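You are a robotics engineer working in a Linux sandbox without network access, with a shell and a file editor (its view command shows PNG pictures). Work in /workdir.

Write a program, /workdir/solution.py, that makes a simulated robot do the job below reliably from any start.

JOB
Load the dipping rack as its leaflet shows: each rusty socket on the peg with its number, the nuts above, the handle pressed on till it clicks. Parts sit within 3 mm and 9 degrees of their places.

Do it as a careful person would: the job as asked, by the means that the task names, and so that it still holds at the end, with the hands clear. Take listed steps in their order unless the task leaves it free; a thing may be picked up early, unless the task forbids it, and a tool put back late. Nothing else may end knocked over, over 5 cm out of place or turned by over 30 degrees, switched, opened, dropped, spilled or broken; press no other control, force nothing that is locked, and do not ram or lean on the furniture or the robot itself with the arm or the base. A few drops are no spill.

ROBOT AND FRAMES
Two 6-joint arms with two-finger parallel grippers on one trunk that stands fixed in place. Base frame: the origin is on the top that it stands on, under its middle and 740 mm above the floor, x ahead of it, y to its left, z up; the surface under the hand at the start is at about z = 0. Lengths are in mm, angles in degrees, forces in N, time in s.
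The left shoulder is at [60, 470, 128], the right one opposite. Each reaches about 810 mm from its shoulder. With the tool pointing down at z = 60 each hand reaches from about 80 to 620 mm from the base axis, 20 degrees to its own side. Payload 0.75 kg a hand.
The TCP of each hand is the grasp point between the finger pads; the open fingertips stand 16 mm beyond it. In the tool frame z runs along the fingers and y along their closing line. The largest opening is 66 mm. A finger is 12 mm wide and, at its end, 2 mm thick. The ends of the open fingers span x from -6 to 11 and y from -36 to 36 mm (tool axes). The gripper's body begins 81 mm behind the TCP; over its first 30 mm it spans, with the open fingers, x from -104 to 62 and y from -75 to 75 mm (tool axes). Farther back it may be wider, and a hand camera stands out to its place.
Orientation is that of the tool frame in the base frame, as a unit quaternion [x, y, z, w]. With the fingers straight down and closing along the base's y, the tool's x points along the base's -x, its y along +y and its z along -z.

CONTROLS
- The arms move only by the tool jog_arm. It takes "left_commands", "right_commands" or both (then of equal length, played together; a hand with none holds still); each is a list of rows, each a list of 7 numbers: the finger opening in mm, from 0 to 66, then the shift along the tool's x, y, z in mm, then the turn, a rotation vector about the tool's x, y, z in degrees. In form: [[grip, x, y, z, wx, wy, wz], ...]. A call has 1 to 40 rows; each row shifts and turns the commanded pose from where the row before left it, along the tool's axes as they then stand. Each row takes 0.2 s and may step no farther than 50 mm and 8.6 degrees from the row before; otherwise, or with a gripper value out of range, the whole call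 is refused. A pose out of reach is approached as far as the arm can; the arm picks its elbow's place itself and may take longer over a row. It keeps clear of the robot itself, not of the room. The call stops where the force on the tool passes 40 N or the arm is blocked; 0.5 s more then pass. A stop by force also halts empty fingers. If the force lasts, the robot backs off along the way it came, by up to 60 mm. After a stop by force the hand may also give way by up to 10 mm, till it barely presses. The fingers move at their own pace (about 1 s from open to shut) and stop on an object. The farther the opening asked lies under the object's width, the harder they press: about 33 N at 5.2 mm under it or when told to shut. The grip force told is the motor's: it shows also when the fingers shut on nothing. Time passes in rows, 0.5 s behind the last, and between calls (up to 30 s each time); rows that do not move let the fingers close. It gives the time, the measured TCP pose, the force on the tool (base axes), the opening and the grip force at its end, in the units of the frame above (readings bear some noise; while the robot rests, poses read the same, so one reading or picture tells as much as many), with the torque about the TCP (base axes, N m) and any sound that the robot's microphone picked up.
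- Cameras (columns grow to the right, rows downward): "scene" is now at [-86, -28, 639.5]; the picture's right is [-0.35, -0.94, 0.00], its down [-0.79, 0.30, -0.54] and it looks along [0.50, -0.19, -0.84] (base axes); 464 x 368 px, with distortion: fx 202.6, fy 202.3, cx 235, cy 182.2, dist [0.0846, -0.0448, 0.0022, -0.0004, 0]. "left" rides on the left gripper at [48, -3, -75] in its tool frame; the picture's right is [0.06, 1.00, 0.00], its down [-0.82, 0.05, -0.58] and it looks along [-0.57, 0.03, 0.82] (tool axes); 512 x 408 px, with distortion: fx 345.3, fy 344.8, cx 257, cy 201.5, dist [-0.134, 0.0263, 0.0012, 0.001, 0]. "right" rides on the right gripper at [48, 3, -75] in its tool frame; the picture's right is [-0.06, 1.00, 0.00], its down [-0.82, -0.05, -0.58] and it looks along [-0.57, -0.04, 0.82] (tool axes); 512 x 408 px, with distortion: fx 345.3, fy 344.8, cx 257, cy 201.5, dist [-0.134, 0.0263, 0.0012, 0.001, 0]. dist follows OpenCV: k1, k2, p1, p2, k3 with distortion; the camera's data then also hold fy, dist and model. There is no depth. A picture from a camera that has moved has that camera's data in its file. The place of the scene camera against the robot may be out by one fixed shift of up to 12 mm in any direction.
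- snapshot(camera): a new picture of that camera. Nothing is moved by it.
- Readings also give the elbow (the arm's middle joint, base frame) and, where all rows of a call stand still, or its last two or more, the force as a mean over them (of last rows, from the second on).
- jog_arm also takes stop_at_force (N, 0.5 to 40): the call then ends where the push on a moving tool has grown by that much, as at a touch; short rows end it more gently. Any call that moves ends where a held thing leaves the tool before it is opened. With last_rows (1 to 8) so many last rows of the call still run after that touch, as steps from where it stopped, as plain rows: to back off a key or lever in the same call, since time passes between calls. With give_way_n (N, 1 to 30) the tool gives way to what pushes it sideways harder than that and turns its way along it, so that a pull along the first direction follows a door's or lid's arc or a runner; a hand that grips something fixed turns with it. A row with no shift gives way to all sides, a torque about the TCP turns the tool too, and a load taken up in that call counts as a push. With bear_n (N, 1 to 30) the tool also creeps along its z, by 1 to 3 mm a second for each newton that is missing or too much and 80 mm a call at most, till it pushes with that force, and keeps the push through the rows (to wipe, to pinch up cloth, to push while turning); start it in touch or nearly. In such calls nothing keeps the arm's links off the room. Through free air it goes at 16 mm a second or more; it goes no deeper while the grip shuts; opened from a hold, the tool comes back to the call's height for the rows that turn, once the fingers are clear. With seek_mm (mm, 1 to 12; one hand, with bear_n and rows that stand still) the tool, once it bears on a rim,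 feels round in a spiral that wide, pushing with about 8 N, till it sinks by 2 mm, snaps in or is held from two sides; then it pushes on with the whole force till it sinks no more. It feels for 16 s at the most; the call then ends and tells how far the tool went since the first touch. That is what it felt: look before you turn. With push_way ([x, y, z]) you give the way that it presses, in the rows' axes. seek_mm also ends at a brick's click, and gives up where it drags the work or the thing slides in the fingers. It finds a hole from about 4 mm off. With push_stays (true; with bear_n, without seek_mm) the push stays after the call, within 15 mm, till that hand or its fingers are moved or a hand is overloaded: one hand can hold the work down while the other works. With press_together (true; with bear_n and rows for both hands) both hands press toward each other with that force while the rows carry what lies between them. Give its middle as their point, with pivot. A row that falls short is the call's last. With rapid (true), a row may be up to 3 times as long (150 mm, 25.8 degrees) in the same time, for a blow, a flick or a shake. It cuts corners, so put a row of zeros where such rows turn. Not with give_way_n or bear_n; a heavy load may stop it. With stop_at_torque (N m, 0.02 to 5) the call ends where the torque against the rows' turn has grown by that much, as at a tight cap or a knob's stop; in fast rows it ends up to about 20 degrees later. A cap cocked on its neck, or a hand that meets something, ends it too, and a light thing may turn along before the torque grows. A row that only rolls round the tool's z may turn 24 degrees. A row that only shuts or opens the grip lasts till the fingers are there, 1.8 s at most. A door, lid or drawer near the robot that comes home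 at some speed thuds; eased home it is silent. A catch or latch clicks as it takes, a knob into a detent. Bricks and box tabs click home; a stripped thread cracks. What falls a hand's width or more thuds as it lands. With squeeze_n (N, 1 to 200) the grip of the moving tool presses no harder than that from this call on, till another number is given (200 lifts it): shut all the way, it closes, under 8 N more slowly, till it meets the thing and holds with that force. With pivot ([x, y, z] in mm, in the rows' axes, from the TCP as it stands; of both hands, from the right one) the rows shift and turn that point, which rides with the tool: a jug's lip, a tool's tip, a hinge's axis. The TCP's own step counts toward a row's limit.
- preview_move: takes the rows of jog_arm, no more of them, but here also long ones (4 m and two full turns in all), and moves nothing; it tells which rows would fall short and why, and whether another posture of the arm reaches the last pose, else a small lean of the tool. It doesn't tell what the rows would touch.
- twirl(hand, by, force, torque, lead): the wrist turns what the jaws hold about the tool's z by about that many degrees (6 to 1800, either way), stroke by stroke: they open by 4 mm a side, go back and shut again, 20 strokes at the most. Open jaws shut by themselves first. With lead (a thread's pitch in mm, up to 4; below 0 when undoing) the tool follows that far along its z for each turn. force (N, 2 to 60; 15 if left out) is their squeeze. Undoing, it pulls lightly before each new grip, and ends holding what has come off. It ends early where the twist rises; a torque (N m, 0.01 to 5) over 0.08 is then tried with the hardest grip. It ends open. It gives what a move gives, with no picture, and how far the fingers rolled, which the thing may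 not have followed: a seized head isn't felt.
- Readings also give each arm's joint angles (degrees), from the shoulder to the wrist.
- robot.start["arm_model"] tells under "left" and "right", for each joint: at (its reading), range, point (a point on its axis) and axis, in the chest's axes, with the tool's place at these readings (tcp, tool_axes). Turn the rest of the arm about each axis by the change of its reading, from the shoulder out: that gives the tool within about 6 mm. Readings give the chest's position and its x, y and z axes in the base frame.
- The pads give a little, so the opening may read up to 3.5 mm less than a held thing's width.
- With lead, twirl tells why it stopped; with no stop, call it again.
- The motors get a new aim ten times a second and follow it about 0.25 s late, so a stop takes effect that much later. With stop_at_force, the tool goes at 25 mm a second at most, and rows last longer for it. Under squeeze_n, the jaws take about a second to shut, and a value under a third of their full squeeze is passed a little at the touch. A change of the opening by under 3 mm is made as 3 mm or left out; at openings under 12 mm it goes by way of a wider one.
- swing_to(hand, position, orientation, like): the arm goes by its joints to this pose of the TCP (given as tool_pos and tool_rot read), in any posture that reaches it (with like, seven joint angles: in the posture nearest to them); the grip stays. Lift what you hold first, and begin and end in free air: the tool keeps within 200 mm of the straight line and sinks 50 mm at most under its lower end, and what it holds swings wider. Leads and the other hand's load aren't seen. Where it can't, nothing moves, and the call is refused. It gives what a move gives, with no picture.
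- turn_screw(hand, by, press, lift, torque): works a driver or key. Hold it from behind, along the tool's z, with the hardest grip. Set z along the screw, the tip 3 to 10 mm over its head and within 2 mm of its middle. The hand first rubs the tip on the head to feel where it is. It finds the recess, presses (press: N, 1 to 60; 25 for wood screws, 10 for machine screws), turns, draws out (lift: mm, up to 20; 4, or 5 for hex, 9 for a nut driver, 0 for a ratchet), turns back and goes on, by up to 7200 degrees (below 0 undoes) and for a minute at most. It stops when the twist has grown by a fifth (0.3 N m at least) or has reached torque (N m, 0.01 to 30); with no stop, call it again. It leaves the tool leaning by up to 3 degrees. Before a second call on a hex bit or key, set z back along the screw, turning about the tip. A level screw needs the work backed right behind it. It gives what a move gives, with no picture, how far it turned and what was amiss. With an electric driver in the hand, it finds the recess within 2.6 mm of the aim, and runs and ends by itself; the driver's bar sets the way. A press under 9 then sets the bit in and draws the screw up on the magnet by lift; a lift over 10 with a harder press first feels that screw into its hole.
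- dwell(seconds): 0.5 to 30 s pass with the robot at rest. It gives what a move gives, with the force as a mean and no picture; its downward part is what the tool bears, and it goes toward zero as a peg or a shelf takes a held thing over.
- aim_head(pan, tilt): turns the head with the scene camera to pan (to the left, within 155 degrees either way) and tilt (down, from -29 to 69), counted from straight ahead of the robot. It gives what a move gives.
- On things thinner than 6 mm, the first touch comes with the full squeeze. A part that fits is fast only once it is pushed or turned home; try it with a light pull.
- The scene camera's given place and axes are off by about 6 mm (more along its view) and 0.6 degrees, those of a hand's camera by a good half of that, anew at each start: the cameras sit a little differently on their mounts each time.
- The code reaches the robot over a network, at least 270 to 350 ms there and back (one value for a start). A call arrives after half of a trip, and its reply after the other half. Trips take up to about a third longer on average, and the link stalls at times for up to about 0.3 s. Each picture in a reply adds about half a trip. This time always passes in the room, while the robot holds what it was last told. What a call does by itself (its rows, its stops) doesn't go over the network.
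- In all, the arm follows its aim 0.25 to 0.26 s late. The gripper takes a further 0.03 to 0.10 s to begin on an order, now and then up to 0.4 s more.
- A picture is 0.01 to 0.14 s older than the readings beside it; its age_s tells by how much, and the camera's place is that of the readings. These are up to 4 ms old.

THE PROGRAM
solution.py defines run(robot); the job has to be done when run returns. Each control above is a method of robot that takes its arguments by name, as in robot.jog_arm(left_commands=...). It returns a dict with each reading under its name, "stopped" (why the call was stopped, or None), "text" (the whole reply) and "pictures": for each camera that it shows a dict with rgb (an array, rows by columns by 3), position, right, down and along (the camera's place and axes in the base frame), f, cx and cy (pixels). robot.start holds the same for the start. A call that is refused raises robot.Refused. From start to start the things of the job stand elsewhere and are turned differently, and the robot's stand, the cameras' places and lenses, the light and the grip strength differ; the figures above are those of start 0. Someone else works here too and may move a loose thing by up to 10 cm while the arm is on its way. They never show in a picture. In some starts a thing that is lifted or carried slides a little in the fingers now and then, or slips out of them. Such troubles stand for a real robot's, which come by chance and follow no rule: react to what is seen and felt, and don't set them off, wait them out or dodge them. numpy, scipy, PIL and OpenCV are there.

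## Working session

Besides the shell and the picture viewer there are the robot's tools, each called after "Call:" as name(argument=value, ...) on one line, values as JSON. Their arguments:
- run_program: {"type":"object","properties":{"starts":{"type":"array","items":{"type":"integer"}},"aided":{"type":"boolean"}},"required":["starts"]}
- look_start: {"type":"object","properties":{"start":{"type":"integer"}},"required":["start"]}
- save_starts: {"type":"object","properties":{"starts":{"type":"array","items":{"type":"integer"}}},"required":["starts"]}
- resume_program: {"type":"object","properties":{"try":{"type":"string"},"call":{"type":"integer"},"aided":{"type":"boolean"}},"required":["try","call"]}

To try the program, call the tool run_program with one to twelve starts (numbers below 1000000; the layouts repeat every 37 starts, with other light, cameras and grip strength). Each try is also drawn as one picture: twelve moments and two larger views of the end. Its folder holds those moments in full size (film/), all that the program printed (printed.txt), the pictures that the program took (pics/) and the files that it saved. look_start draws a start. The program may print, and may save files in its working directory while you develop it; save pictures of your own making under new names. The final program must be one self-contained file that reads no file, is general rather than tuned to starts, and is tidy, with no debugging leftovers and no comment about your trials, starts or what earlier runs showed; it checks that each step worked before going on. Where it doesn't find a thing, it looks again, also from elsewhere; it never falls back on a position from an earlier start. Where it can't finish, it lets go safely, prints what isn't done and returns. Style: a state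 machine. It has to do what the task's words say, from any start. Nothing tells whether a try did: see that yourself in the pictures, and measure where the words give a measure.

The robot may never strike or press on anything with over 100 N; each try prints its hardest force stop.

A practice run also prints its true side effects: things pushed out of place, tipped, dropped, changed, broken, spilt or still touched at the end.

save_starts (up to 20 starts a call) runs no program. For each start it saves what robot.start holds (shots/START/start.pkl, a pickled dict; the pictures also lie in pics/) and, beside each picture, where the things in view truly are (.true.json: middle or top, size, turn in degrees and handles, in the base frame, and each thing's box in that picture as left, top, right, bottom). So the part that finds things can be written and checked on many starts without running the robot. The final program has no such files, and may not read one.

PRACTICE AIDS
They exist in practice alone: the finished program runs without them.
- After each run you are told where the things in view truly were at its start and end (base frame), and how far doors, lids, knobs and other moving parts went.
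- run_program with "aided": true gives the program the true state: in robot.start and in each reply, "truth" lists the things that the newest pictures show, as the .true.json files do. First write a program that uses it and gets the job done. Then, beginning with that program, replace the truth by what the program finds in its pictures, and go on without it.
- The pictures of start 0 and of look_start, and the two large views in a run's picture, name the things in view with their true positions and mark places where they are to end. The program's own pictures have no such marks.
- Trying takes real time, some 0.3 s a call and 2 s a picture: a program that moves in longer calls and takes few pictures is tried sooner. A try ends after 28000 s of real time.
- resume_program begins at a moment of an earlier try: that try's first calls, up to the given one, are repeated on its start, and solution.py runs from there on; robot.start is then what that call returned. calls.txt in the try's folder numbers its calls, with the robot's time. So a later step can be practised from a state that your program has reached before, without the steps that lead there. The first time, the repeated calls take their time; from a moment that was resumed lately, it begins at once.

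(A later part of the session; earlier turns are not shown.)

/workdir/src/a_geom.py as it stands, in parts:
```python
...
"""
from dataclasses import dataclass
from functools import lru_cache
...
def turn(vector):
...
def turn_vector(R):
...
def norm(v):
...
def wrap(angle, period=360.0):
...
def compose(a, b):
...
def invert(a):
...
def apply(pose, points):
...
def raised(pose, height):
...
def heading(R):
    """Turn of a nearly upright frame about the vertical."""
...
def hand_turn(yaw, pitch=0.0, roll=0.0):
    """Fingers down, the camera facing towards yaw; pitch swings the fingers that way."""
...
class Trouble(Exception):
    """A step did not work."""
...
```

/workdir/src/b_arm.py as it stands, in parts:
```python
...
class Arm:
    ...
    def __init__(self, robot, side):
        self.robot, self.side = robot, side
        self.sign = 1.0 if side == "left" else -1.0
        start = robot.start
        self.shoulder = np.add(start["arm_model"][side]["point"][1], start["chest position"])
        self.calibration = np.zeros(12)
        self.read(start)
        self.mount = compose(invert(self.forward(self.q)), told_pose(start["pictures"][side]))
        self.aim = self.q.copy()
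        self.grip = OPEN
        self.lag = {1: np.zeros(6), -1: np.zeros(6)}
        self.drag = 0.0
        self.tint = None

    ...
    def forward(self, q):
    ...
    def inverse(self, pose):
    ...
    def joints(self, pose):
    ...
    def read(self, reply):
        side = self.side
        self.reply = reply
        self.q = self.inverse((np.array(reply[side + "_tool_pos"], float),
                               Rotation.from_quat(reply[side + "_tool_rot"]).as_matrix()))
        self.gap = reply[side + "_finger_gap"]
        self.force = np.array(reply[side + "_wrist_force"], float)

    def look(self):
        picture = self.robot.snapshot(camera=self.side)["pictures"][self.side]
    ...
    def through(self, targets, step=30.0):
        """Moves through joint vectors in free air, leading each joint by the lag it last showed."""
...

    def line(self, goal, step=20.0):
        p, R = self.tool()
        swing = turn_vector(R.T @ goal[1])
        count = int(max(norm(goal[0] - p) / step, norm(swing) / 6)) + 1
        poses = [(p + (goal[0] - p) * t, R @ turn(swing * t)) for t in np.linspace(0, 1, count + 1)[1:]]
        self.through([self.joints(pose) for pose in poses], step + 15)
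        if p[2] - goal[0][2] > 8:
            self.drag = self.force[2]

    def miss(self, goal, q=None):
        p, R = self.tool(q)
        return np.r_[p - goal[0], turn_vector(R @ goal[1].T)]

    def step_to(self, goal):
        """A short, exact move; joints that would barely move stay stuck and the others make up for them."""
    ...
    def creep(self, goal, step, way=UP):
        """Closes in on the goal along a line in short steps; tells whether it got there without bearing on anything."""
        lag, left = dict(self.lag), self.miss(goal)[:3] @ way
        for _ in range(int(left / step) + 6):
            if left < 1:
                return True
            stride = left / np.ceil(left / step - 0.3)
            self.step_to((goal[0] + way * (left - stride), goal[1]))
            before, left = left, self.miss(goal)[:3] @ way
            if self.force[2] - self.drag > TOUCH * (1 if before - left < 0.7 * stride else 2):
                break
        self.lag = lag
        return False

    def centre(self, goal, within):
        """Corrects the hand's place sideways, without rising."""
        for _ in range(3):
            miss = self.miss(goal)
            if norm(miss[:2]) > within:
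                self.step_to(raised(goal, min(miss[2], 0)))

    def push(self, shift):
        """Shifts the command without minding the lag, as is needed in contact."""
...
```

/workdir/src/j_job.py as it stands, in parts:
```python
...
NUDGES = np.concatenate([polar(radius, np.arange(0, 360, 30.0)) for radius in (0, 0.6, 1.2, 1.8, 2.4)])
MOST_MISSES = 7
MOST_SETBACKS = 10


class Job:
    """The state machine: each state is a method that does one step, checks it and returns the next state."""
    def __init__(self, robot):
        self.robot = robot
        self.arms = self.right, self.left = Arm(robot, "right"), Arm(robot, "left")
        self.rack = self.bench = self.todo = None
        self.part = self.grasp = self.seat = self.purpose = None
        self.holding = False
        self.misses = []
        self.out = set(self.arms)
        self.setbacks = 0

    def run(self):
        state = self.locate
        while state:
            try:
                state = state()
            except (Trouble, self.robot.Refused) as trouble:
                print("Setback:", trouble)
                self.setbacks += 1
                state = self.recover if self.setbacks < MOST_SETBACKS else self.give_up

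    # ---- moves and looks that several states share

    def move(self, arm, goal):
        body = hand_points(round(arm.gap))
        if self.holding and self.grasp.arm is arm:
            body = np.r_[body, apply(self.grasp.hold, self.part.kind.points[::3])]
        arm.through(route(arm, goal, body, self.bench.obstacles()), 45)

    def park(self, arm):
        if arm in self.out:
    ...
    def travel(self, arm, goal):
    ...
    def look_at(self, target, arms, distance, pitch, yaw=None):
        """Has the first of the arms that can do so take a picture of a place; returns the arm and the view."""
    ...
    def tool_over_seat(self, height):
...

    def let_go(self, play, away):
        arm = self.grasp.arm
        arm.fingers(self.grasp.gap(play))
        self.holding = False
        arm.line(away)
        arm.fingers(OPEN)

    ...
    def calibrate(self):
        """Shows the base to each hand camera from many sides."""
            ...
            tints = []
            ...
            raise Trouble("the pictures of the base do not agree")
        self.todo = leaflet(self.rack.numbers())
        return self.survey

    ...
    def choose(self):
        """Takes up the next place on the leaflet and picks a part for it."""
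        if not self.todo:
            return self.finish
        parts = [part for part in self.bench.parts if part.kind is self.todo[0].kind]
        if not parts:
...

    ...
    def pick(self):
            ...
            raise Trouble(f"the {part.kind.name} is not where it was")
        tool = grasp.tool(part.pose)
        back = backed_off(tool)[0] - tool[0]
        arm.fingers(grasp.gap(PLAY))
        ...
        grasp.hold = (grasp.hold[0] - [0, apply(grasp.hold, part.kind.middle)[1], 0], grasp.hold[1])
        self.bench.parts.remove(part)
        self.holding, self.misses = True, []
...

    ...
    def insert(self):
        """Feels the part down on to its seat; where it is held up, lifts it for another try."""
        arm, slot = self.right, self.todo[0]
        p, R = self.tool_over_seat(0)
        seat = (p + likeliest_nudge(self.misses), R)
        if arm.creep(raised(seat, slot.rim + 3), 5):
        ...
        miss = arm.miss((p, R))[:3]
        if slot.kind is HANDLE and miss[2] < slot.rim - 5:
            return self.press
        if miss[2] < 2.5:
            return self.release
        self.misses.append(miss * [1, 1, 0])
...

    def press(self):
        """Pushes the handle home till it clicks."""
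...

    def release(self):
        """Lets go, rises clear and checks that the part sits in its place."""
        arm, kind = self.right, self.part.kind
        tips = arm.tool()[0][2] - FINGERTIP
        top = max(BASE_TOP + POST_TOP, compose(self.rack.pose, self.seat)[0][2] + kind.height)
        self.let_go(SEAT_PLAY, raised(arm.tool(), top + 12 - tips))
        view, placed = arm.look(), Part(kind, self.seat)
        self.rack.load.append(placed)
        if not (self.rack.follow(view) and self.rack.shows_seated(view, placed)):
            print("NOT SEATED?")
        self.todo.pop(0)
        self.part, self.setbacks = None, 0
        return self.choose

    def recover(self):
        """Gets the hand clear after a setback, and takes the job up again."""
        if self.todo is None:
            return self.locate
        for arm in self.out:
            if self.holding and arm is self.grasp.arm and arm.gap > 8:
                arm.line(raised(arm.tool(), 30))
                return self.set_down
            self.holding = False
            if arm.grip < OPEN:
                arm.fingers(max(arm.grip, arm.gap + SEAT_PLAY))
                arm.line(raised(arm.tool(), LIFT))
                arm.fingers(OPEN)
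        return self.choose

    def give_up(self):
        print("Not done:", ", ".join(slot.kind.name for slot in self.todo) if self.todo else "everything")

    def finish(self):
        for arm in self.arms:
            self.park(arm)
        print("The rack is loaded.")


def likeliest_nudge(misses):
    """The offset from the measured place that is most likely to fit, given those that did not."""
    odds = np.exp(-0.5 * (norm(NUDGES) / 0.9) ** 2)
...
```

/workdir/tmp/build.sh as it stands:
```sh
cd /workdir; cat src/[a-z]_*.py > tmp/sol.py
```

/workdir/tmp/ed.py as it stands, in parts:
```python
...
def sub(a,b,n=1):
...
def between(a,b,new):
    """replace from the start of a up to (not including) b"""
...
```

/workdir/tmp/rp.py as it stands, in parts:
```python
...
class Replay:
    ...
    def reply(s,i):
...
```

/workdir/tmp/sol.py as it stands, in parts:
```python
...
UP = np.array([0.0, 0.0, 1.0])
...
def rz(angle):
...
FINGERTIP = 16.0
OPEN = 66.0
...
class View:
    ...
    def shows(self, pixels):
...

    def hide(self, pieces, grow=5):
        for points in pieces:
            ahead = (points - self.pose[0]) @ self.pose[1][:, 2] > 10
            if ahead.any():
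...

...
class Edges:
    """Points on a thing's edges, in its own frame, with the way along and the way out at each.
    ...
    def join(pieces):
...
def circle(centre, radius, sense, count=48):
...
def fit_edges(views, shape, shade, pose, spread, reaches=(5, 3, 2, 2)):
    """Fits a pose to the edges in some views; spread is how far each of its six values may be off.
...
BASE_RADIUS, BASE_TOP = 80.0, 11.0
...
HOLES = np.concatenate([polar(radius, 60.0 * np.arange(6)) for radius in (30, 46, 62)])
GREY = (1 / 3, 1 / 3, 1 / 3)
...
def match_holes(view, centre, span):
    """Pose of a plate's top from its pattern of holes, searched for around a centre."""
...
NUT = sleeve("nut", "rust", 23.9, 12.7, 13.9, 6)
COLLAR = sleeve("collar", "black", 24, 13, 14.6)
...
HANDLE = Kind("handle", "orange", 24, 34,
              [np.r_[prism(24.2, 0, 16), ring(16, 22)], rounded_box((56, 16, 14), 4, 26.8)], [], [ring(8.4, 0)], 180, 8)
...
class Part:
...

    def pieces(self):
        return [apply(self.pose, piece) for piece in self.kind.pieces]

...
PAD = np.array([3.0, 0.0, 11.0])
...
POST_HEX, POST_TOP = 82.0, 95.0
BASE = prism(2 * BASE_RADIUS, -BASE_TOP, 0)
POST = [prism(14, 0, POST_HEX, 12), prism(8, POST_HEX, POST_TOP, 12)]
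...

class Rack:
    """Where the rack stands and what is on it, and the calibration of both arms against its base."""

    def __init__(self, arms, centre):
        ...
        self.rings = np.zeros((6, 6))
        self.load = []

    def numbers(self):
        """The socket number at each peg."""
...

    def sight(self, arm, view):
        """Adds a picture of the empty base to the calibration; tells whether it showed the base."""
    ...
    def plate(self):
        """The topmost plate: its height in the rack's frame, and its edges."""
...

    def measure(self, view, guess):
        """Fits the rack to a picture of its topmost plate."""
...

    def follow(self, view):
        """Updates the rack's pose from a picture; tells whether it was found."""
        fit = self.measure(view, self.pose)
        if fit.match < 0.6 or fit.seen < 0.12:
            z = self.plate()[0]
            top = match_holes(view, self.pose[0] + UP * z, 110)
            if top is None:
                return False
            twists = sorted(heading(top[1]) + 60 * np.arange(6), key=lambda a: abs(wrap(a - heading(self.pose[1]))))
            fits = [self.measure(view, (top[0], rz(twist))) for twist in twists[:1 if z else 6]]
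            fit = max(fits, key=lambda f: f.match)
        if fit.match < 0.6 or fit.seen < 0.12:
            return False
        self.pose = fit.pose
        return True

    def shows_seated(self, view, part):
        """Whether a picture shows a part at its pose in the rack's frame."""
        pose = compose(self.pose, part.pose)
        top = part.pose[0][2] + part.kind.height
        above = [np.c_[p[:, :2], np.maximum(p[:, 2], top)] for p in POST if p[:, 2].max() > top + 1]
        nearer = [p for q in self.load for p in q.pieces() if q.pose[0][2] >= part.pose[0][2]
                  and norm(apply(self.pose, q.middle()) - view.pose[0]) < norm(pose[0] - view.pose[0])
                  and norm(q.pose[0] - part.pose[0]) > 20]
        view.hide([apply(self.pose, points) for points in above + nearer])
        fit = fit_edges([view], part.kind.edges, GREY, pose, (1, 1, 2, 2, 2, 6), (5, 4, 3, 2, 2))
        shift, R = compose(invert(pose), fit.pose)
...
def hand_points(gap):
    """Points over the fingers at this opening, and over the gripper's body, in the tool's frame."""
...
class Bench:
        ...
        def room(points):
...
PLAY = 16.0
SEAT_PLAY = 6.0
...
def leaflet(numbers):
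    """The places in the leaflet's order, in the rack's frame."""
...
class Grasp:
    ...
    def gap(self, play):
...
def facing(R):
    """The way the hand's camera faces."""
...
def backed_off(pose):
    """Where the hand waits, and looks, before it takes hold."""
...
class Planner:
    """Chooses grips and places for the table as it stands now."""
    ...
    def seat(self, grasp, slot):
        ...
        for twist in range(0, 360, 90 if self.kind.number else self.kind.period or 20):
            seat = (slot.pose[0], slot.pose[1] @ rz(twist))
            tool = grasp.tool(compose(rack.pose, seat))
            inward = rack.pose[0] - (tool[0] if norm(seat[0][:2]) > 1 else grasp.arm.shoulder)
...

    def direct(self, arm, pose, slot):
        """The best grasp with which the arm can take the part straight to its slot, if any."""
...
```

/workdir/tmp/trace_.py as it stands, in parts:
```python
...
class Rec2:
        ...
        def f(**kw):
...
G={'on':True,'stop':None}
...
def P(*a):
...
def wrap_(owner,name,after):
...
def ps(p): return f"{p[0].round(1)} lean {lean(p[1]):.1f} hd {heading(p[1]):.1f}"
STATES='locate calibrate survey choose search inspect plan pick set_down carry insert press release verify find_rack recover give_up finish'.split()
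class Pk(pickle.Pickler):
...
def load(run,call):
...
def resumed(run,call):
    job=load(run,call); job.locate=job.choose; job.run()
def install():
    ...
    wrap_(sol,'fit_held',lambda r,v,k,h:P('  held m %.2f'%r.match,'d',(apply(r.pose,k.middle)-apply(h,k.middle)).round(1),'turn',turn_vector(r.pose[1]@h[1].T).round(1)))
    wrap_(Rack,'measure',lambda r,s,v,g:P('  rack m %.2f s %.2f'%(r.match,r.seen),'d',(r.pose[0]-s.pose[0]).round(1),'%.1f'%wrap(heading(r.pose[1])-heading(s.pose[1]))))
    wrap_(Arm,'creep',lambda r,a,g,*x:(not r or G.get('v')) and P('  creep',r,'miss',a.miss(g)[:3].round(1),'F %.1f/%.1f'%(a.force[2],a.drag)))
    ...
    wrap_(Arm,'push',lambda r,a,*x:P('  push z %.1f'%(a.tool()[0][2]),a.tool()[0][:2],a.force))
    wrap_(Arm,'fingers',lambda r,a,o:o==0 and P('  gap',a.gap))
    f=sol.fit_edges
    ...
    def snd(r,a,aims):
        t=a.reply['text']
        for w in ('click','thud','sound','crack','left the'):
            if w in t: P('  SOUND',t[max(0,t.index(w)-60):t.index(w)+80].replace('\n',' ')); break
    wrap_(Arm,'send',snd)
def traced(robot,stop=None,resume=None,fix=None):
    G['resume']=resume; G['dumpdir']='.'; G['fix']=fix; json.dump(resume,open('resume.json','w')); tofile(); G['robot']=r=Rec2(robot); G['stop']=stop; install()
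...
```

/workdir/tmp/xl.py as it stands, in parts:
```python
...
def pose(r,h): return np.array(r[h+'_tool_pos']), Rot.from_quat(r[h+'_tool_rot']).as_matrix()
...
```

View /workdir/tmp/m.png

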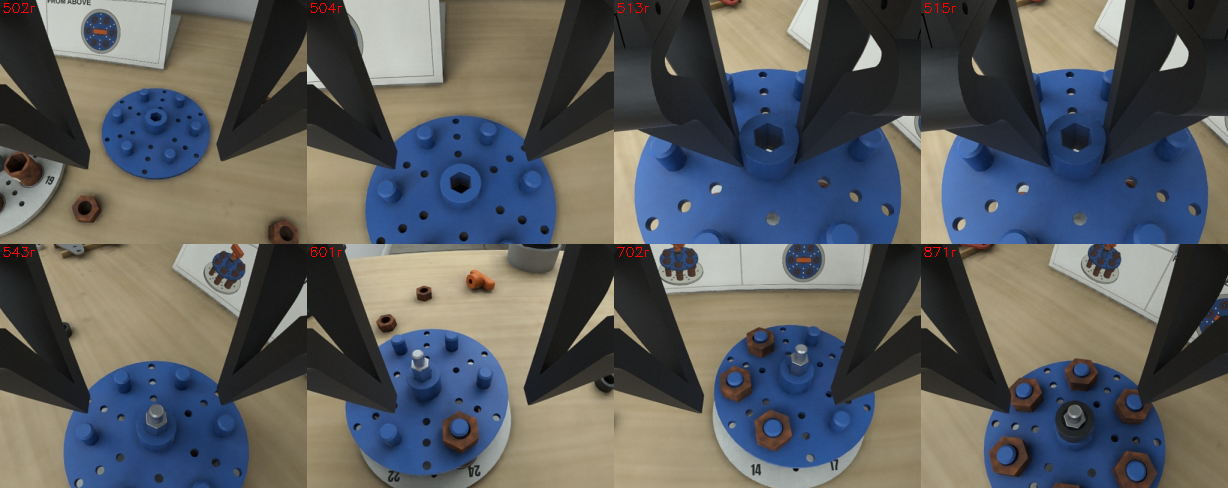

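```bash
cd /workdir/tmp; python - <<'EOF'
from rp import *
from scipy.optimize import least_squares
D=pickle.load(open('sends014.pkl','rb')); R=Replay('014')
class Rb: start=R.start
a=Arm(Rb,'right'); p0=a.forward(a.q); print(R.start['right_tool_pos'],R.start['right_tool_rot'],a.q)
X=[(q0,a0,q,am) for n,s,k,q0,a0,q,am,F,p in D if s=='right' and F[2]<4 and k<=3]
S=np.array([np.sign(q-q0)*(abs(q-q0)>.4) for q0,a0,q,am in X])
def lags(d):
    out=[]
    for q0,a0,q,am in X:
        p,Rm=a.forward(am); T=turn(d[3:]); t=a.inverse((p0[0]+d[:3]+T@(p-p0[0]),T@Rm)); out.append(wrap(t-q))
    return np.array(out)
def res(d,show=False):
    L=lags(d); r=[]
    for j in range(6):
        for s in (1,-1):
            v=L[S[:,j]==s,j]
            if len(v)>3: r.append(v-v.mean()); show and print(f'q{j+1}{s:+d} n{len(v)} {v.mean():.2f}±{v.std():.2f}',end=' | ')
    return np.r_[np.concatenate(r),d*[.02,.02,.02,.05,.05,.05]]
res(np.zeros(6),1); print()
d=least_squares(res,np.zeros(6)).x; print(d, 'to vertical:',turn_vector(hand_turn(0)@p0[1].T)); res(d,1)
print()
for n,s,k,q0,a0,q,am,F,p in D:
    if 693<=n<=701 or 783<=n<=789: print(n,k,p.round(1),'da',(am-a0).round(2),F)
EOF
```

```text
[380.3, -436.6, 278.3] [-0.001, 1.0, 0.0, -0.007] [ 5.92 -6.05 87.38  0.08 99.47  5.82]
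q1+1 n9 -0.16±0.31 | q1-1 n10 -0.26±0.33 | q2+1 n128 0.12±0.34 | q2-1 n59 -1.24±0.48 | q3+1 n141 -0.00±0.42 | q3-1 n74 -0.76±0.46 | q4+1 n26 1.00±0.35 | q4-1 n21 0.59±0.43 | q5+1 n77 0.48±0.34 | q5-1 n252 0.11±0.33 | q6+1 n38 -0.51±0.42 | q6-1 n43 -0.65±0.50 | 
[-1.51  0.19  3.17  0.1  -1.03 -0.31] to vertical: [ 0.   -0.8  -0.11]
q1+1 n9 -0.07±0.23 | q1-1 n10 -0.17±0.27 | q2+1 n128 0.00±0.24 | q2-1 n59 -1.35±0.40 | q3+1 n141 -0.33±0.35 | q3-1 n74 -1.06±0.36 | q4+1 n26 0.13±0.26 | q4-1 n21 -0.07±0.19 | q5+1 n77 0.14±0.30 | q5-1 n252 -0.23±0.30 | q6+1 n38 0.14±0.31 | q6-1 n43 0.07±0.44 | 
693 1 [ 278.6 -179.3   88.5] da [-0.02  0.01  0.21  0.01 -0.21 -0.03] [0.2 1.1 1.8]
694 2 [ 278.5 -179.3   84.9] da [-0.    0.38  0.43  0.03 -0.81 -0.07] [1.  0.5 1.3]
695 1 [ 278.6 -179.4   84.2] da [-0.01  0.09  0.07  0.01 -0.16 -0.03] [0.  0.3 1.4]
696 1 [ 278.6 -179.3   81.6] da [-0.    0.23  0.22  0.02 -0.45 -0.04] [0.2 0.5 2.9]
697 1 [ 278.4 -179.4   78.4] da [-0.01  0.23  0.22  0.02 -0.45 -0.04] [1.1 0.5 2.1]
698 1 [ 278.6 -179.1   76.8] da [-0.01  0.19  0.14  0.01 -0.33 -0.04] [-0.9 -0.3  4. ]
699 2 [ 278.3 -178.4   76.5] da [0. 0. 0. 0. 0. 0.] [0.9 2.6 4.7]
700 3 [ 277.7 -178.9  132.6] da [-0.21 -5.41 -7.02  0.26 11.01  0.14] [ 0.9  0.9 -3.3]
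701 2 [ 278.2 -178.8  133.4] da [0. 0. 0. 0. 0. 0.] [ 0.1  1.5 -2.6]
783 1 [ 320.6 -248.6   83. ] da [ 0.02  0.24  0.23  0.01 -0.47 -0.01] [-1.   0.5  2. ]
784 1 [ 320.8 -248.8   80.9] da [ 0.02  0.24  0.24  0.01 -0.47 -0.01] [-0.1  0.9  1.6]
785 1 [ 321.4 -248.3   78.1] da [ 0.04  0.24  0.24  0.01 -0.48  0.01] [-0.1 -0.1  3.2]
786 1 [ 321.4 -248.4   77.7] da [ 0.04  0.03  0.17  0.01 -0.21  0.03] [ 0.1 -1.3  5.3]
787 2 [ 321.1 -248.3   76.9] da [0. 0. 0. 0. 0. 0.] [-0.5 -0.3  2.3]
788 3 [ 321.5 -248.7  135.5] da [-0.01 -5.44 -7.53 -0.18 11.41  0.24] [ 0.5  0.2 -3. ]
789 2 [ 321.3 -248.8  136.2] da [0. 0. 0. 0. 0. 0.] [ 0.5  0.5 -2.4]
```

```bash
cd /workdir/tmp; python - <<'EOF'
from ed import *
sub('stride = left / np.ceil(left / step - 0.3)','stride = left / max(1, np.ceil(left / step - 0.3))')
sub('self.step_to(raised(goal, min(miss[2], 0)))','self.step_to(raised(goal, np.clip(miss[2], -1.5, 0)))')
between('    def line(self, goal','    def miss(self','''    def line(self, goal):
        """A straight move in free air that begins and ends gently."""
        p, R = self.tool()
        swing = turn_vector(R.T @ goal[1])
        count = int(max(np.sqrt(norm(goal[0] - p)), norm(swing) / 4)) + 1
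        shares = (1 - np.cos(np.linspace(0, np.pi, count + 1)[1:])) / 2
        self.through([self.joints((p + (goal[0] - p) * t, R @ turn(swing * t))) for t in shares])
        if p[2] - goal[0][2] > 8:
            self.drag = self.force[2]

''')
sub('''        self.calibration = np.zeros(12)
        self.read(start)
''','''        self.calibration = np.zeros(12)
        self.clicked = False
        self.read(start)
''')
sub('''        self.force = np.array(reply[side + "_wrist_force"], float)
''','''        self.force = np.array(reply[side + "_wrist_force"], float)
        self.clicked |= any(sound in str(reply.get("heard")) for sound in ("snap", "click"))
''')
# rack: twist
sub('''        self.load = []
''','''        self.load = []
        self.twist = 0.0
''')
between('    def measure(self, view, guess)','    def follow(self','''    def measure(self, view, guess, z, edges, spread=(6, 6, 1, 0.2, 0.2, 4)):
        """Fits the rack to the edges of its plate at height z, where nothing hides them."""
        level = (np.r_[guess[0][:2], BASE_TOP], rz(heading(guess[1])))
        view = copy(view)
        view.hide([apply(level, points) for points in cut_off(POST + self.loaded_pieces(), z)], 7)
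        return fit_edges([view], lambda eye: edges, GREY, level, spread, (9, 6, 4, 2, 2))

''')
between('    def follow(self','    def shows_seated','''    def follow(self, view):
        """Updates the rack's pose from a picture of its topmost plate; tells whether it was found."""
        z, edges = self.plate()
        fit = self.measure(view, self.pose, z, edges)
        top = None if fit.match > 0.6 and fit.seen > 0.12 else match_holes(view, self.pose[0] + UP * z, 110)
        if top:
            yaws = sorted(heading(top[1]) + 60 * np.arange(6), key=lambda yaw: abs(wrap(yaw - heading(self.pose[1]))))
            fits = [self.measure(view, (top[0], rz(yaw)), z, edges) for yaw in yaws[:1 if z else 6]]
            fit = max(fits, key=lambda f: f.match)
        if fit.match < 0.6 or fit.seen < 0.12:
            return False
        self.pose = fit.pose
        return True

    def gauge_twist(self, view):
        """Measures how far the deck is turned against the base, whose holes a slanting view shows."""
        holes = Edges.join([circle(hole, 3.05, 1, 12) for hole in HOLES])
        fits = [self.measure(view, (self.pose[0], self.pose[1] @ rz(yaw)), 0, holes, (0.3, 0.3, 0.3, 0.1, 0.1, 4))
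                for yaw in (-4, 0, 4)]
        fit = max(fits, key=lambda f: f.match)
        if fit.match < 0.55 or fit.seen < 0.08:
            return False
        self.twist = wrap(heading(self.pose[1]) - heading(fit.pose[1]))
        return True

''')
between('    def pieces(self):\n        return [apply(self.pose, p) for p in [BASE','    def sight(','''    def loaded_pieces(self):
        return [piece for part in self.load for piece in part.pieces()]

    def pieces(self):
        return [apply(self.pose, piece) for piece in [BASE, *POST, *self.loaded_pieces()]]

''')
sub('''        top = part.pose[0][2] + part.kind.height
        above = [np.c_[p[:, :2], np.maximum(p[:, 2], top)] for p in POST if p[:, 2].max() > top + 1]
''','''        above = cut_off(POST, part.pose[0][2] + part.kind.height)
''')
sub('''        view.hide([apply(self.pose, points) for points in above + nearer])
''','''        view = copy(view)
        view.hide([apply(self.pose, points) for points in above + nearer])
''')
sub('''class Rack:
    """Where the rack stands and what is on it, and the calibration of both arms against its base."""
''','''def cut_off(pieces, z):
    """What stands higher than z of some pieces."""
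    return [np.c_[points[:, :2], np.maximum(points[:, 2], z)] for points in pieces if points[:, 2].max() > z + 1]


class Rack:
    """Where the rack stands and what is on it, and the calibration of both arms against its base.

    The rack's frame lies in the middle of the base's top. Once the deck is on, it turns with the deck.
    """
''')
sub('from dataclasses import','from copy import copy\nfrom dataclasses import')
sub('''    def hide(self, pieces, grow=5):
''','''    def hide(self, pieces, grow=5):
        self.hidden = self.hidden.copy()
''')
# planner: release play
sub('''    def direct(self, arm''','''    def play(self, grasp, tool):
        """The widest opening beyond the part's width that leaves as much room outside the fingers as inside."""
        for play in range(round(PLAY), round(SEAT_PLAY), -2):
            fingers = apply(tool, hand_points(grasp.gap(play)))
            if self.room(fingers[fingers[:, 2] > fingers[:, 2].min() + 3]).min() > play / 2:
                return play
        return SEAT_PLAY

    def direct(self, arm''')
EOF
python - <<'EOF'
s=open('/workdir/src/j_job.py').read()
s=s.replace('self.rack = self.bench = self.todo = None','self.rack = self.bench = self.slots = None')
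s=s.replace('self.todo = leaflet(self.rack.numbers())','self.slots = leaflet(self.rack.numbers())')
s=s.replace('self.todo[0]','self.slot')
s=s.replace('''        if not self.todo:
            return self.finish
''','''        if len(self.rack.load) == len(self.slots):
            return self.finish
''')
s=s.replace('if self.todo is None:','if self.slots is None:')
s=s.replace('''    # ---- moves and looks that several states share
''','''    @property
    def slot(self):
        return self.slots[len(self.rack.load)]

    # ---- moves and looks that several states share
''')
i=s.index('        tool = grasp.tool(part.pose)\n        back ='); j=s.index('        self.bench.parts.remove(part)')
s=s[:i]+'        self.take(PLAY)\n'+s[j:]
s=s.replace('''    def let_go(self, play, away):''','''    def take(self, play):
        """Goes down from just above the part and closes the fingers on it."""
        part, grasp, arm = self.part, self.grasp, self.grasp.arm
        tool = grasp.tool(part.pose)
        back = backed_off(tool)[0] - tool[0]
        arm.fingers(grasp.gap(play))
        arm.line((tool[0] + 0.6 * back, tool[1]))
        if arm.creep((tool[0] + 0.12 * back, tool[1]), 10, back / norm(back)) and arm.creep(tool, 4, back / norm(back)):
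            arm.centre(tool, 1.3)
        if norm(arm.miss(tool)[:3]) > 4:
            raise Trouble(f"the hand did not get down to the {part.kind.name}")
        arm.fingers(0)
        if not -4 < arm.gap - grasp.width < 2:
            raise Trouble(f"the fingers did not close on the {part.kind.name}")
        hold = compose(invert(arm.tool()), part.pose)
        grasp.hold = (hold[0] - [0, apply(hold, part.kind.middle)[1], 0], hold[1])

    def push_home(self, lowest):
        """Presses down harder and harder, till the handle clicks or the hand is at its lowest height."""
        arm = self.right
        for _ in range(25):
            if not arm.clicked and arm.force[2] < HARDEST_PRESS and arm.tool()[0][2] > lowest:
                arm.push(-2 * UP)

    def let_go(self, play, away):''')
i=s.index('    def press(self):'); j=s.index('    def recover(self):')
s=s[:i]+'''    def release(self):
        """Lets go of the part on the rack and rises clear of it."""
        arm, tool = self.right, self.right.tool()
        top = BASE_TOP + max(POST_TOP, self.seat[0][2] + self.part.kind.height)
        self.let_go(Planner(self.bench, self.part).play(self.grasp, tool), raised(tool, top + 12 + FINGERTIP - tool[0][2]))
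        return self.verify

    def verify(self):
        """Checks in a picture that the part sits in its place."""
        view, placed = self.right.look(), Part(self.slot.kind, self.seat)
        self.rack.load.append(placed)
        if not (self.rack.follow(view) and self.rack.shows_seated(view, placed)):
            print("NOT SEATED?")
        self.part, self.setbacks = None, 0
        if placed.kind is HANDLE:
            return self.press
        return self.align if self.slot.kind is COLLAR else self.choose

    def align(self):
        """Turns the deck back by its last nut where its play on the post has let it wander."""
        arm, rack = self.right, self.rack
        for yaw in heading(rack.pose[1]) + np.array([30, 90, -30, 150]):
            view = self.look_at(rack.pose[0] + UP * 25, [arm], 260, 20, yaw)[1]
            if view and rack.follow(view) and rack.gauge_twist(view):
                break
        if abs(rack.twist) < 2 or self.alignments >= 3:
            return self.choose
        self.alignments += 1
        self.seat = rack.load.pop().pose
        self.part = Part(NUT, compose(rack.pose, self.seat))
        planner = Planner(self.bench, self.part)
        self.grasp = planner.direct(arm, self.part.pose, self.slot)
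        if self.grasp:
            self.travel(arm, backed_off(self.tool_over_seat(0)))
            self.take(planner.play(self.grasp, self.tool_over_seat(0)))
            rack.pose = (rack.pose[0], rack.pose[1] @ rz(-rack.twist - np.sign(rack.twist) * NUT_PLAY))
            arm.line(self.tool_over_seat(0))
            arm.centre(self.tool_over_seat(0), 0.6)
        return self.release if self.grasp else self.verify

    def press(self):
        """Where the handle has not clicked in the grip, presses on its bar with shut fingers."""
        arm = self.right
        if arm.clicked:
            return self.finish
        top = compose(self.rack.pose, raised(self.rack.load[-1].pose, HANDLE.height))
        R = hand_turn(facing(arm.tool()[1]))
        tool = (top[0] - R @ [PAD[0], 0, FINGERTIP], R)
        arm.line(raised(tool, 22))
        arm.fingers(0)
        arm.line(raised(tool, 10))
        arm.centre(raised(tool, 7), 0.8)
        arm.creep(tool, 3)
        self.push_home(tool[0][2] - 5)
        arm.line(raised(tool, 22))
        arm.fingers(OPEN)
        if not arm.clicked:
            raise Trouble("the handle did not click")
        return self.finish

'''+s[j:]
s=s.replace('''        if slot.kind is HANDLE and miss[2] < slot.rim - 5:
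            return self.press
        if miss[2] < 2.5:
''','''        if slot.kind is HANDLE and miss[2] < slot.rim - 7:
            self.push_home(p[2] - 2.5)
            return self.release
        if miss[2] < 2.5:
''')
s=s.replace('''        p, R = self.tool_over_seat(0)
        seat = (p + likeliest''','''        arm.clicked = False
        p, R = self.tool_over_seat(0)
        seat = (p + likeliest''')
s=s.replace('''            return self.finish
        parts =''','''            return self.press
        parts =''')
s=s.replace('''        if placed.kind is HANDLE:
            return self.press
        return self.align if self.slot.kind is COLLAR else self.choose
''','''        return self.align if placed.kind is NUT and self.slot.kind is COLLAR else self.choose
''')
s=s.replace('''        print("Not done:", ", ".join(slot.kind.name for slot in self.todo) if self.todo else "everything")''','''        left = [slot.kind.name for slot in self.slots[len(self.rack.load):]] if self.slots else ["all parts"]
        print("Not done:", ", ".join(left) or "the handle's click")''')
s=s.replace('MOST_MISSES = 7\n','MOST_MISSES = 7\nHARDEST_PRESS = 33.0\nNUT_PLAY = 0.8\n')
s=s.replace('        self.setbacks = 0\n\n    def run','        self.setbacks = self.alignments = 0\n\n    def run')
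open('/workdir/src/j_job.py','w').write(s)
from ed import *
sub('''            seat = (slot.pose[0], slot.pose[1] @ rz(twist))
''','''            seat = (slot.pose[0], slot.pose[1] @ rz(twist - (rack.twist if self.kind is HANDLE else 0)))
''')
s=open('trace_.py').read()
s=s.replace("lambda r,s,v,g:P('  rack m","lambda r,s,v,g,*x:P('  rack m").replace("press release verify","press release verify align")
s=s.replace("""        t=a.reply['text']
        for w in ('click','thud','sound','crack','left the'):
            if w in t: P('  SOUND',t[max(0,t.index(w)-60):t.index(w)+80].replace('\\n',' ')); break
""","""        if a.reply.get('heard'): P('  HEARD',a.reply['heard'])
""")
s=s.replace("    wrap_(Arm,'fingers'","    wrap_(Rack,'gauge_twist',lambda r,s,v:P('  twist',r,'%.1f'%s.twist))\n    wrap_(Planner,'play',lambda r,*a:P('  play',r))\n    wrap_(Arm,'fingers'")
s=s.replace("job.locate=job.choose","job.locate=getattr(job,G.get('first','choose'))")
open('trace_.py','w').write(s)
EOF
bash build.sh; cat > ../solution.py <<'EOF'
import sys; sys.path.insert(0,'/workdir/tmp')
from trace_ import *
def fix(job):
    job.misses=[]; job.slots=leaflet(job.rack.numbers()); job.alignments=0; job.rack.twist=0
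    for a in job.arms: a.drag=0; a.clicked=False
    col=job.rack.load.pop(); ch=job.choose
    def choose():
        if job.slot.kind is COLLAR: job.rack.load.append(col)
        del job.choose; return ch
    job.choose=choose
def run(robot):
    G['v']=1; G['first']='align'
    ph=Job.push_home; Job.push_home=lambda j,l: None if j.holding else ph(j,l)
    traced(robot,resume=('014',871),fix=fix,stop=lambda job,s:job.setbacks>2)
EOF
```

```text
(no output)
```

Call:
resume_program(try="014_start8", call=871)

```text
start 8: the program ran to its end; ended at 1470 s after 155 calls; force stops 0; side effects: none; picture: runs/016_start8/film.png
truly, at the start (base frame, mm): rusty size twelve socket middle [409.0, -30.0, 13.0], turned 28.0 degrees; rusty size fourteen socket middle [445.0, -178.0, 14.0], turned 4.0 degrees; rusty size seventeen socket middle [455.0, -80.0, 15.0], turned 36.0 degrees; rusty size nineteen socket middle [320.0, 187.0, 16.0], turned 152.0 degrees; rusty size twenty-two socket middle [301.0, 63.0, 17.0], turned 129.0 degrees; rusty size twenty-four socket middle [280.0, -58.0, 18.0], turned 87.0 degrees; long grey tube middle [175.0, 76.0, 22.0], turned -114.0 degrees; blue peg deck middle [418.0, -366.0, 13.0], turned -89.0 degrees; big rusty nut middle [270.0, -417.0, 7.0], turned 159.0 degrees; big rusty nut middle [178.0, -268.0, 7.0], turned -170.0 degrees; big rusty nut middle [484.0, -507.0, 7.0], turned -173.0 degrees; big rusty nut middle [111.0, -216.0, 7.0], turned 32.0 degrees; big rusty nut middle [303.0, -320.0, 7.0], turned 132.0 degrees; big rusty nut middle [318.0, -514.0, 7.0], turned -152.0 degrees; short black collar middle [300.0, 9.0, 7.0], turned 98.0 degrees; orange lifting handle middle [88.0, -124.0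, 12.0], turned -148.0 degrees
truly, at the end (base frame, mm): rusty size seventeen socket middle [278.0, -224.0, 26.0], turned 30.0 degrees; rusty size nineteen socket middle [320.0, -248.0, 27.0], turned 90.0 degrees; blue peg deck middle [320.0, -200.0, 68.0], turned -30.0 degrees; big rusty nut middle [278.0, -223.0, 67.0], turned -151.0 degrees; big rusty nut middle [320.0, -152.0, 67.0], turned 91.0 degrees; big rusty nut middle [279.0, -175.0, 67.0], turned -30.0 degrees; big rusty nut middle [362.0, -176.0, 67.0], turned -151.0 degrees; big rusty nut middle [320.0, -248.0, 67.0], turned -33.0 degrees; short black collar middle [320.0, -200.0, 87.0], turned 74.0 degrees; orange lifting handle middle [320.0, -200.0, 111.0], turned -90.0 degrees; wing nut middle [265.0, 395.0, 9.0], turned -90.0 degrees; short silver collar middle [343.0, 395.0, 6.0], turned -90.0 degrees; wing nut middle [265.0, 327.0, 9.0], turned -90.0 degrees; short silver collar middle [343.0, 340.0, 6.0], turned -90.0 degrees; wing nut middle [265.0, 259.0, 9.0], turned -90.0 degrees; red pinned cheek plate middle [315.0, 520.0, 30.0], turned -90.0 degrees
```

```bash
cd /workdir; cut -c1-160 runs/016*/out.txt | grep -v "creep True" | head -130
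```

```text
[871] == align  t 1210.0 cpu 1
[873]   rack m 0.92 s 0.46 d [ 0.1  0.2 -0.4] -0.1
[873]   rack m 0.90 s 0.28 d [-0.1 -0.3  0.5] -5.6
[873]   rack m 0.89 s 0.30 d [-0.1 -0.3  0.5] -5.6
[873]   rack m 0.11 s 0.30 d [0.  0.  0.9] 4.9
[873]   twist True 5.6
[874]   play 12
[881]   centre miss [-0.7 -0.3  0.4 -0.1  0.3  0.1]
[882]   gap 23.2
[886]   centre miss [-0.1 -1.2 -0.6 -0.1  0.   0.1]
[886] == release nut t 1233.8 cpu 1
[886]   play 14
[889] == verify nut t 1239.3 cpu 1
[890]   rack m 0.91 s 0.47 d [-0.1 -0.   0.3] 3.6
[890]   seated m 0.92 s 1.00 [-0.6  0.4 -0.1] lean 0.2 hd -0.6
[890] == align  t 1239.3 cpu 1
[892]   rack m 0.45 s 0.49 d [-1.   0.   0.1] 1.3
[892]   rack m 0.53 s 0.51 d [-3.3  1.5  0.5] 0.6
[894]   rack m 0.89 s 0.52 d [-0.4  0.   0.4] -0.1
[894]   rack m 0.82 s 0.25 d [ 0.1 -0.1  0. ] -2.2
[894]   rack m 0.87 s 0.25 d [ 0.2 -0.1  0. ] -2.3
[894]   rack m 0.83 s 0.26 d [ 0.2 -0.1  0. ] -2.3
[894]   twist True 2.3
[895]   play 12
[900]   centre miss [-0.7 -0.   0.9  0.  -0.2 -0.2]
[901]   gap 23.0
[903]   centre miss [-0.  -0.1 -0.5 -0.1  0.2  0.1]
[903] == release nut t 1268.5 cpu 2
[903]   play 12
[906] == verify nut t 1274.1 cpu 2
[907]   rack m 0.92 s 0.47 d [ 0.6 -0.3 -0.3] 4.0
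[907]   seated m 0.93 s 1.00 [-0.3  0.1 -0.3] lean 0.2 hd -0.0
[907] == align  t 1274.1 cpu 2
[909]   rack m 0.88 s 0.52 d [-0.1 -0.3 -0.1] -0.0
[909]   rack m 0.96 s 0.32 d [-0.1  0.2  0.4] -3.7
[909]   rack m 0.93 s 0.31 d [-0.1  0.2  0.4] -3.6
[909]   rack m 0.90 s 0.31 d [-0.1  0.2  0.4] -3.7
[909]   twist True 3.7
[910]   play 12
[918]   centre miss [ 1.2 -0.4 -0.2  0.2 -0.1  0.1]
[919]   gap 23.2
[921]   centre miss [ 0.4  0.4  0.5  0.3 -0.3 -0.2]
[921] == release nut t 1297.8 cpu 4
[921]   play 12
[924] == verify nut t 1303.4 cpu 4
[925]   rack m 0.91 s 0.47 d [-0.3  0.6  0.3] 0.7
[925]   seated m 0.92 s 1.00 [ 0.3  0.3 -0.2] lean 0.1 hd -0.0
[925] == align  t 1303.4 cpu 4
[927]   rack m 0.79 s 0.46 d [ 0.4 -0.5 -0. ] -0.0
[927]   rack m 0.94 s 0.30 d [-0.  -0.1  0.3] 0.3
[927]   rack m 0.96 s 0.30 d [-0.  -0.1  0.3] 0.3
[927]   rack m 0.94 s 0.33 d [-0.  -0.1  0.3] 0.3
[927]   twist True -0.3
[927] == inspect handle t 1307.6 cpu 4
[929]   at [  94.  -138.8   12.5] lean 103.1 hd -148.0
[929] == plan handle t 1312.0 cpu 4
[929]    set_down right facing -238 tilt 0 lean 103
[929] == pick handle t 1312.0 cpu 4
[938]   centre miss [ 1.   0.  -0.7 -0.1 -0.2 -0.1]
[939]   gap 54.9
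[941]   held m 0.88 d [-0.4  0.2 -0.2] turn [0.3 0.8 0.2]
[941] == set_down handle t 1330.2 cpu 5
[943]   held m 0.88 d [ 0.  0. -0.] turn [ 0.   0.1 -0. ]
[952] == inspect handle t 1350.1 cpu 5
[954]   at [ 64.2 -62.9  12.1] lean 103.0 hd 105.0
[954] == plan handle t 1354.6 cpu 5
[954]    set_down right facing 15 tilt 40 lean 0
[954] == pick handle t 1354.6 cpu 5
[962]   centre miss [ 0.2  0.6  0.1  0.1 -0.2 -0.1]
[963]   gap 54.9
[965]   held m 0.75 d [-0.6  0.2  0.2] turn [ 0.1 -2.  -0.5]
[965] == set_down handle t 1372.2 cpu 6
[967]   held m 0.75 d [ 0. -0.  0.] turn [-0.4 -0.6 -0.1]
[974]   creep False miss [1.5 0.9 1.8] F 8.2/2.5
[977] == inspect handle t 1394.1 cpu 6
[979]   at [ 96.6 -66.   -3. ] lean 0.1 hd 139.7
[979] == plan handle t 1398.7 cpu 6
[979]    carry right facing -40 tilt 0 lean 0
[979] == pick handle t 1398.7 cpu 6
[988]   centre miss [-0.2 -0.1  0.1  0.2 -0.1 -0.1]
[989]   gap 22.9
[991]   held m 0.82 d [-0.4  0.3 -0.5] turn [-0.2  0.1 -0.3]
[991] == carry handle t 1418.3 cpu 7
[994]   held m 0.85 d [ 0.3  0.  -0.5] turn [ 0.2  0.5 -0.1]
[994]   rack m 0.93 s 0.41 d [-0.8  0.2 -0.1] 0.1
[994] == insert handle t 1427.0 cpu 7
[1001]   centre miss [-1.  -0.3 -1.3 -0.1  0.2  0.1]
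[1008]   creep False miss [0.5 0.7 3. ] F 10.3/2.2
[1008]   -> release [0.5 0.7 1.5] []
[1008] == release handle t 1442.6 cpu 7
[1008]   play 16
[1011] == verify handle t 1448.1 cpu 7
[1012]   rack m 0.93 s 0.62 d [ 0.1  0.3 -0.1] 0.2
[1012]   seated m 0.88 s 1.00 [-0.1  0.4  1.9] lean 0.9 hd -0.1
[1012] == press  t 1448.1 cpu 7
[1014]   gap 0.0
[1015]   centre miss [-0.3 -0.2  4.8 -0.2 -0.2 -0. ]
[1018]   creep False miss [ 0.4 -0.4  4. ] F 8.5/1.5
[1019]   push z 146.4 [ 316.93 -199.75] [-0.1  0.2 13. ]
[1020]   push z 146.4 [ 316.93 -199.73] [-0.2 -1.6 15.5]
[1021]   push z 146.4 [ 316.91 -199.83] [-1.3 -3.1 16. ]
[1022]   push z 146.3 [ 317.11 -199.82] [-2.4 -3.6 18.7]
[1023]   HEARD snap
[1023]   push z 145.2 [ 317.19 -199.62] [-3.2 -4.3 21.4]
[1025] == finish  t 1466.3 cpu 7
The rack is loaded.
```

```bash
cd /workdir; cd tmp; python - <<'EOF'
from rp import *
R=Replay('016')
for n in list(range(880,890))+list(range(899,907))+list(range(917,925)):
    k,kw,r=R.rec[n-872]
    if k=='jog_arm':
        rows=np.array(kw['right_commands']); print(n,len(rows),rows[0,0],rows[:,1:4].sum(0).round(1),r['right_tool_pos'],r['right_wrist_force'],r['right_finger_gap'],r['right_joint angles'])
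EOF
python rp.py 016 873,890,892,894,907,909,925,927 4 .6
```

```text
880 1 36.0 [-0.1  0.   2.8] [363.8, -217.4, 77.9] [-2.2, -1.4, -0.2] 35.6 [38.6, 12.1, 0.0, 103.9, 2.5, 62.8, 34.5]
881 1 36.0 [-0.4  0.2  1.5] [363.8, -217.5, 76.9] [-3.4, -1.9, 4.6] 35.6 [38.6, 12.2, 0.0, 103.9, 2.5, 62.8, 34.5]
882 2 0.0 [0. 0. 0.] [364.8, -216.8, 76.9] [0.6, -1.7, 4.9] 23.2 [38.7, 12.2, 0.0, 103.9, 2.4, 62.4, 34.9]
883 3 0.0 [-2.4 -9.9 -1.6] [364.5, -220.0, 76.5] [1.5, 3.9, 6.6] 23.2 [38.2, 11.6, 0.0, 104.9, 2.7, 61.7, 40.9]
884 1 0.0 [ 3.1 -2.7 -0.1] [363.2, -222.4, 76.1] [3.6, 4.3, 4.2] 23.2 [38.0, 11.3, 0.0, 105.4, 2.8, 61.6, 41.5]
885 1 0.0 [4.1 3.4 0.3] [362.7, -222.9, 76.1] [2.8, 2.4, 3.6] 23.0 [38.1, 11.3, 0.0, 105.4, 2.6, 61.8, 41.4]
886 1 0.0 [0.4 0.5 0. ] [362.2, -223.6, 76.3] [3.5, 3.1, 4.2] 23.2 [38.1, 11.3, 0.0, 105.4, 2.4, 61.9, 40.8]
887 2 38.0 [0. 0. 0.] [362.8, -227.4, 76.3] [1.8, 0.2, 2.7] 38.0 [37.6, 11.1, 0.0, 105.6, 2.3, 62.2, 39.9]
888 8 38.0 [ -2.4   7.3 -63.6] [361.6, -222.8, 130.0] [0.4, 1.3, -3.3] 38.2 [38.2, 7.9, 0.0, 99.1, 2.4, 72.3, 40.6]
889 2 66.0 [0. 0. 0.] [361.7, -222.3, 132.1] [-0.1, -0.2, -2.7] 66.1 [38.2, 7.8, 0.0, 98.7, 2.4, 72.7, 40.6]
899 2 36.0 [-0.5 -0.2 11.1] [363.3, -219.0, 82.3] [0.3, 0.1, 1.5] 36.0 [38.6, 11.4, 0.0, 103.9, 2.3, 63.4, 38.0]
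900 1 36.0 [ 0.2 -0.6  2.7] [362.6, -219.7, 77.8] [1.2, 0.7, 2.0] 36.0 [38.6, 11.4, 0.0, 104.9, 2.3, 62.0, 38.0]
901 2 0.0 [0. 0. 0.] [361.8, -219.8, 77.4] [-2.2, -0.9, 0.8] 23.0 [38.6, 11.4, 0.0, 105.0, 2.4, 62.1, 37.9]
902 2 0.0 [ 1.3 -2.7 -2.1] [361.5, -220.2, 77.2] [3.4, 3.2, 1.2] 23.0 [38.6, 11.4, 0.0, 105.0, 2.4, 62.2, 40.6]
903 1 0.0 [ 0.9 -1.9 -0.1] [360.5, -222.2, 76.9] [3.9, 4.8, 2.3] 23.0 [38.4, 11.1, 0.0, 105.5, 2.4, 62.0, 40.7]
904 2 36.0 [0. 0. 0.] [360.8, -224.7, 76.7] [4.0, 1.9, 1.3] 36.2 [38.1, 11.0, 0.0, 105.7, 2.4, 62.0, 40.8]
905 8 36.0 [ -1.7   6.6 -62.4] [360.0, -222.5, 133.1] [0.5, 1.2, -3.2] 36.2 [38.5, 7.4, 0.0, 99.1, 2.1, 72.5, 40.8]
906 2 66.0 [0. 0. 0.] [360.3, -222.0, 133.9] [1.1, 1.2, -2.7] 66.1 [38.5, 7.4, 0.0, 99.0, 2.3, 72.5, 40.8]
917 1 36.0 [0.1 1.1 1.5] [365.5, -220.0, 77.1] [0.7, 0.6, 1.5] 36.0 [38.3, 11.8, 0.0, 104.4, 2.4, 62.2, 36.3]
918 1 36.0 [1.4 0.4 0.7] [365.3, -220.0, 76.4] [0.9, 0.1, 5.0] 35.8 [38.3, 11.8, 0.0, 104.6, 2.4, 61.9, 36.3]
919 2 0.0 [0. 0. 0.] [365.1, -219.8, 76.1] [2.2, 1.4, 6.2] 23.2 [38.4, 11.8, 0.0, 104.7, 2.2, 61.7, 36.6]
920 2 0.0 [-1.4 -3.7 -8. ] [363.5, -222.4, 76.7] [4.3, 4.1, 0.6] 23.0 [38.2, 10.9, 0.0, 105.9, 2.2, 60.8, 41.0]
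921 1 0.0 [-1.3  0.2  5.6] [363.7, -222.8, 76.6] [-2.9, -1.6, 0.6] 23.0 [38.2, 10.9, 0.0, 105.9, 2.2, 60.8, 41.1]
922 2 36.0 [0. 0. 0.] [364.0, -223.0, 76.6] [-3.1, -1.5, 0.9] 36.2 [38.1, 10.9, 0.0, 105.9, 2.2, 60.8, 41.0]
923 8 36.0 [  2.8   7.4 -65.3] [361.1, -221.0, 131.5] [1.4, 0.2, -3.4] 36.2 [38.6, 7.4, 0.0, 99.4, 2.2, 71.5, 41.3]
924 2 66.0 [0. 0. 0.] [361.4, -219.8, 133.1] [1.6, 1.2, -1.6] 66.1 [38.6, 7.3, 0.0, 99.2, 2.3, 71.6, 40.9]
```

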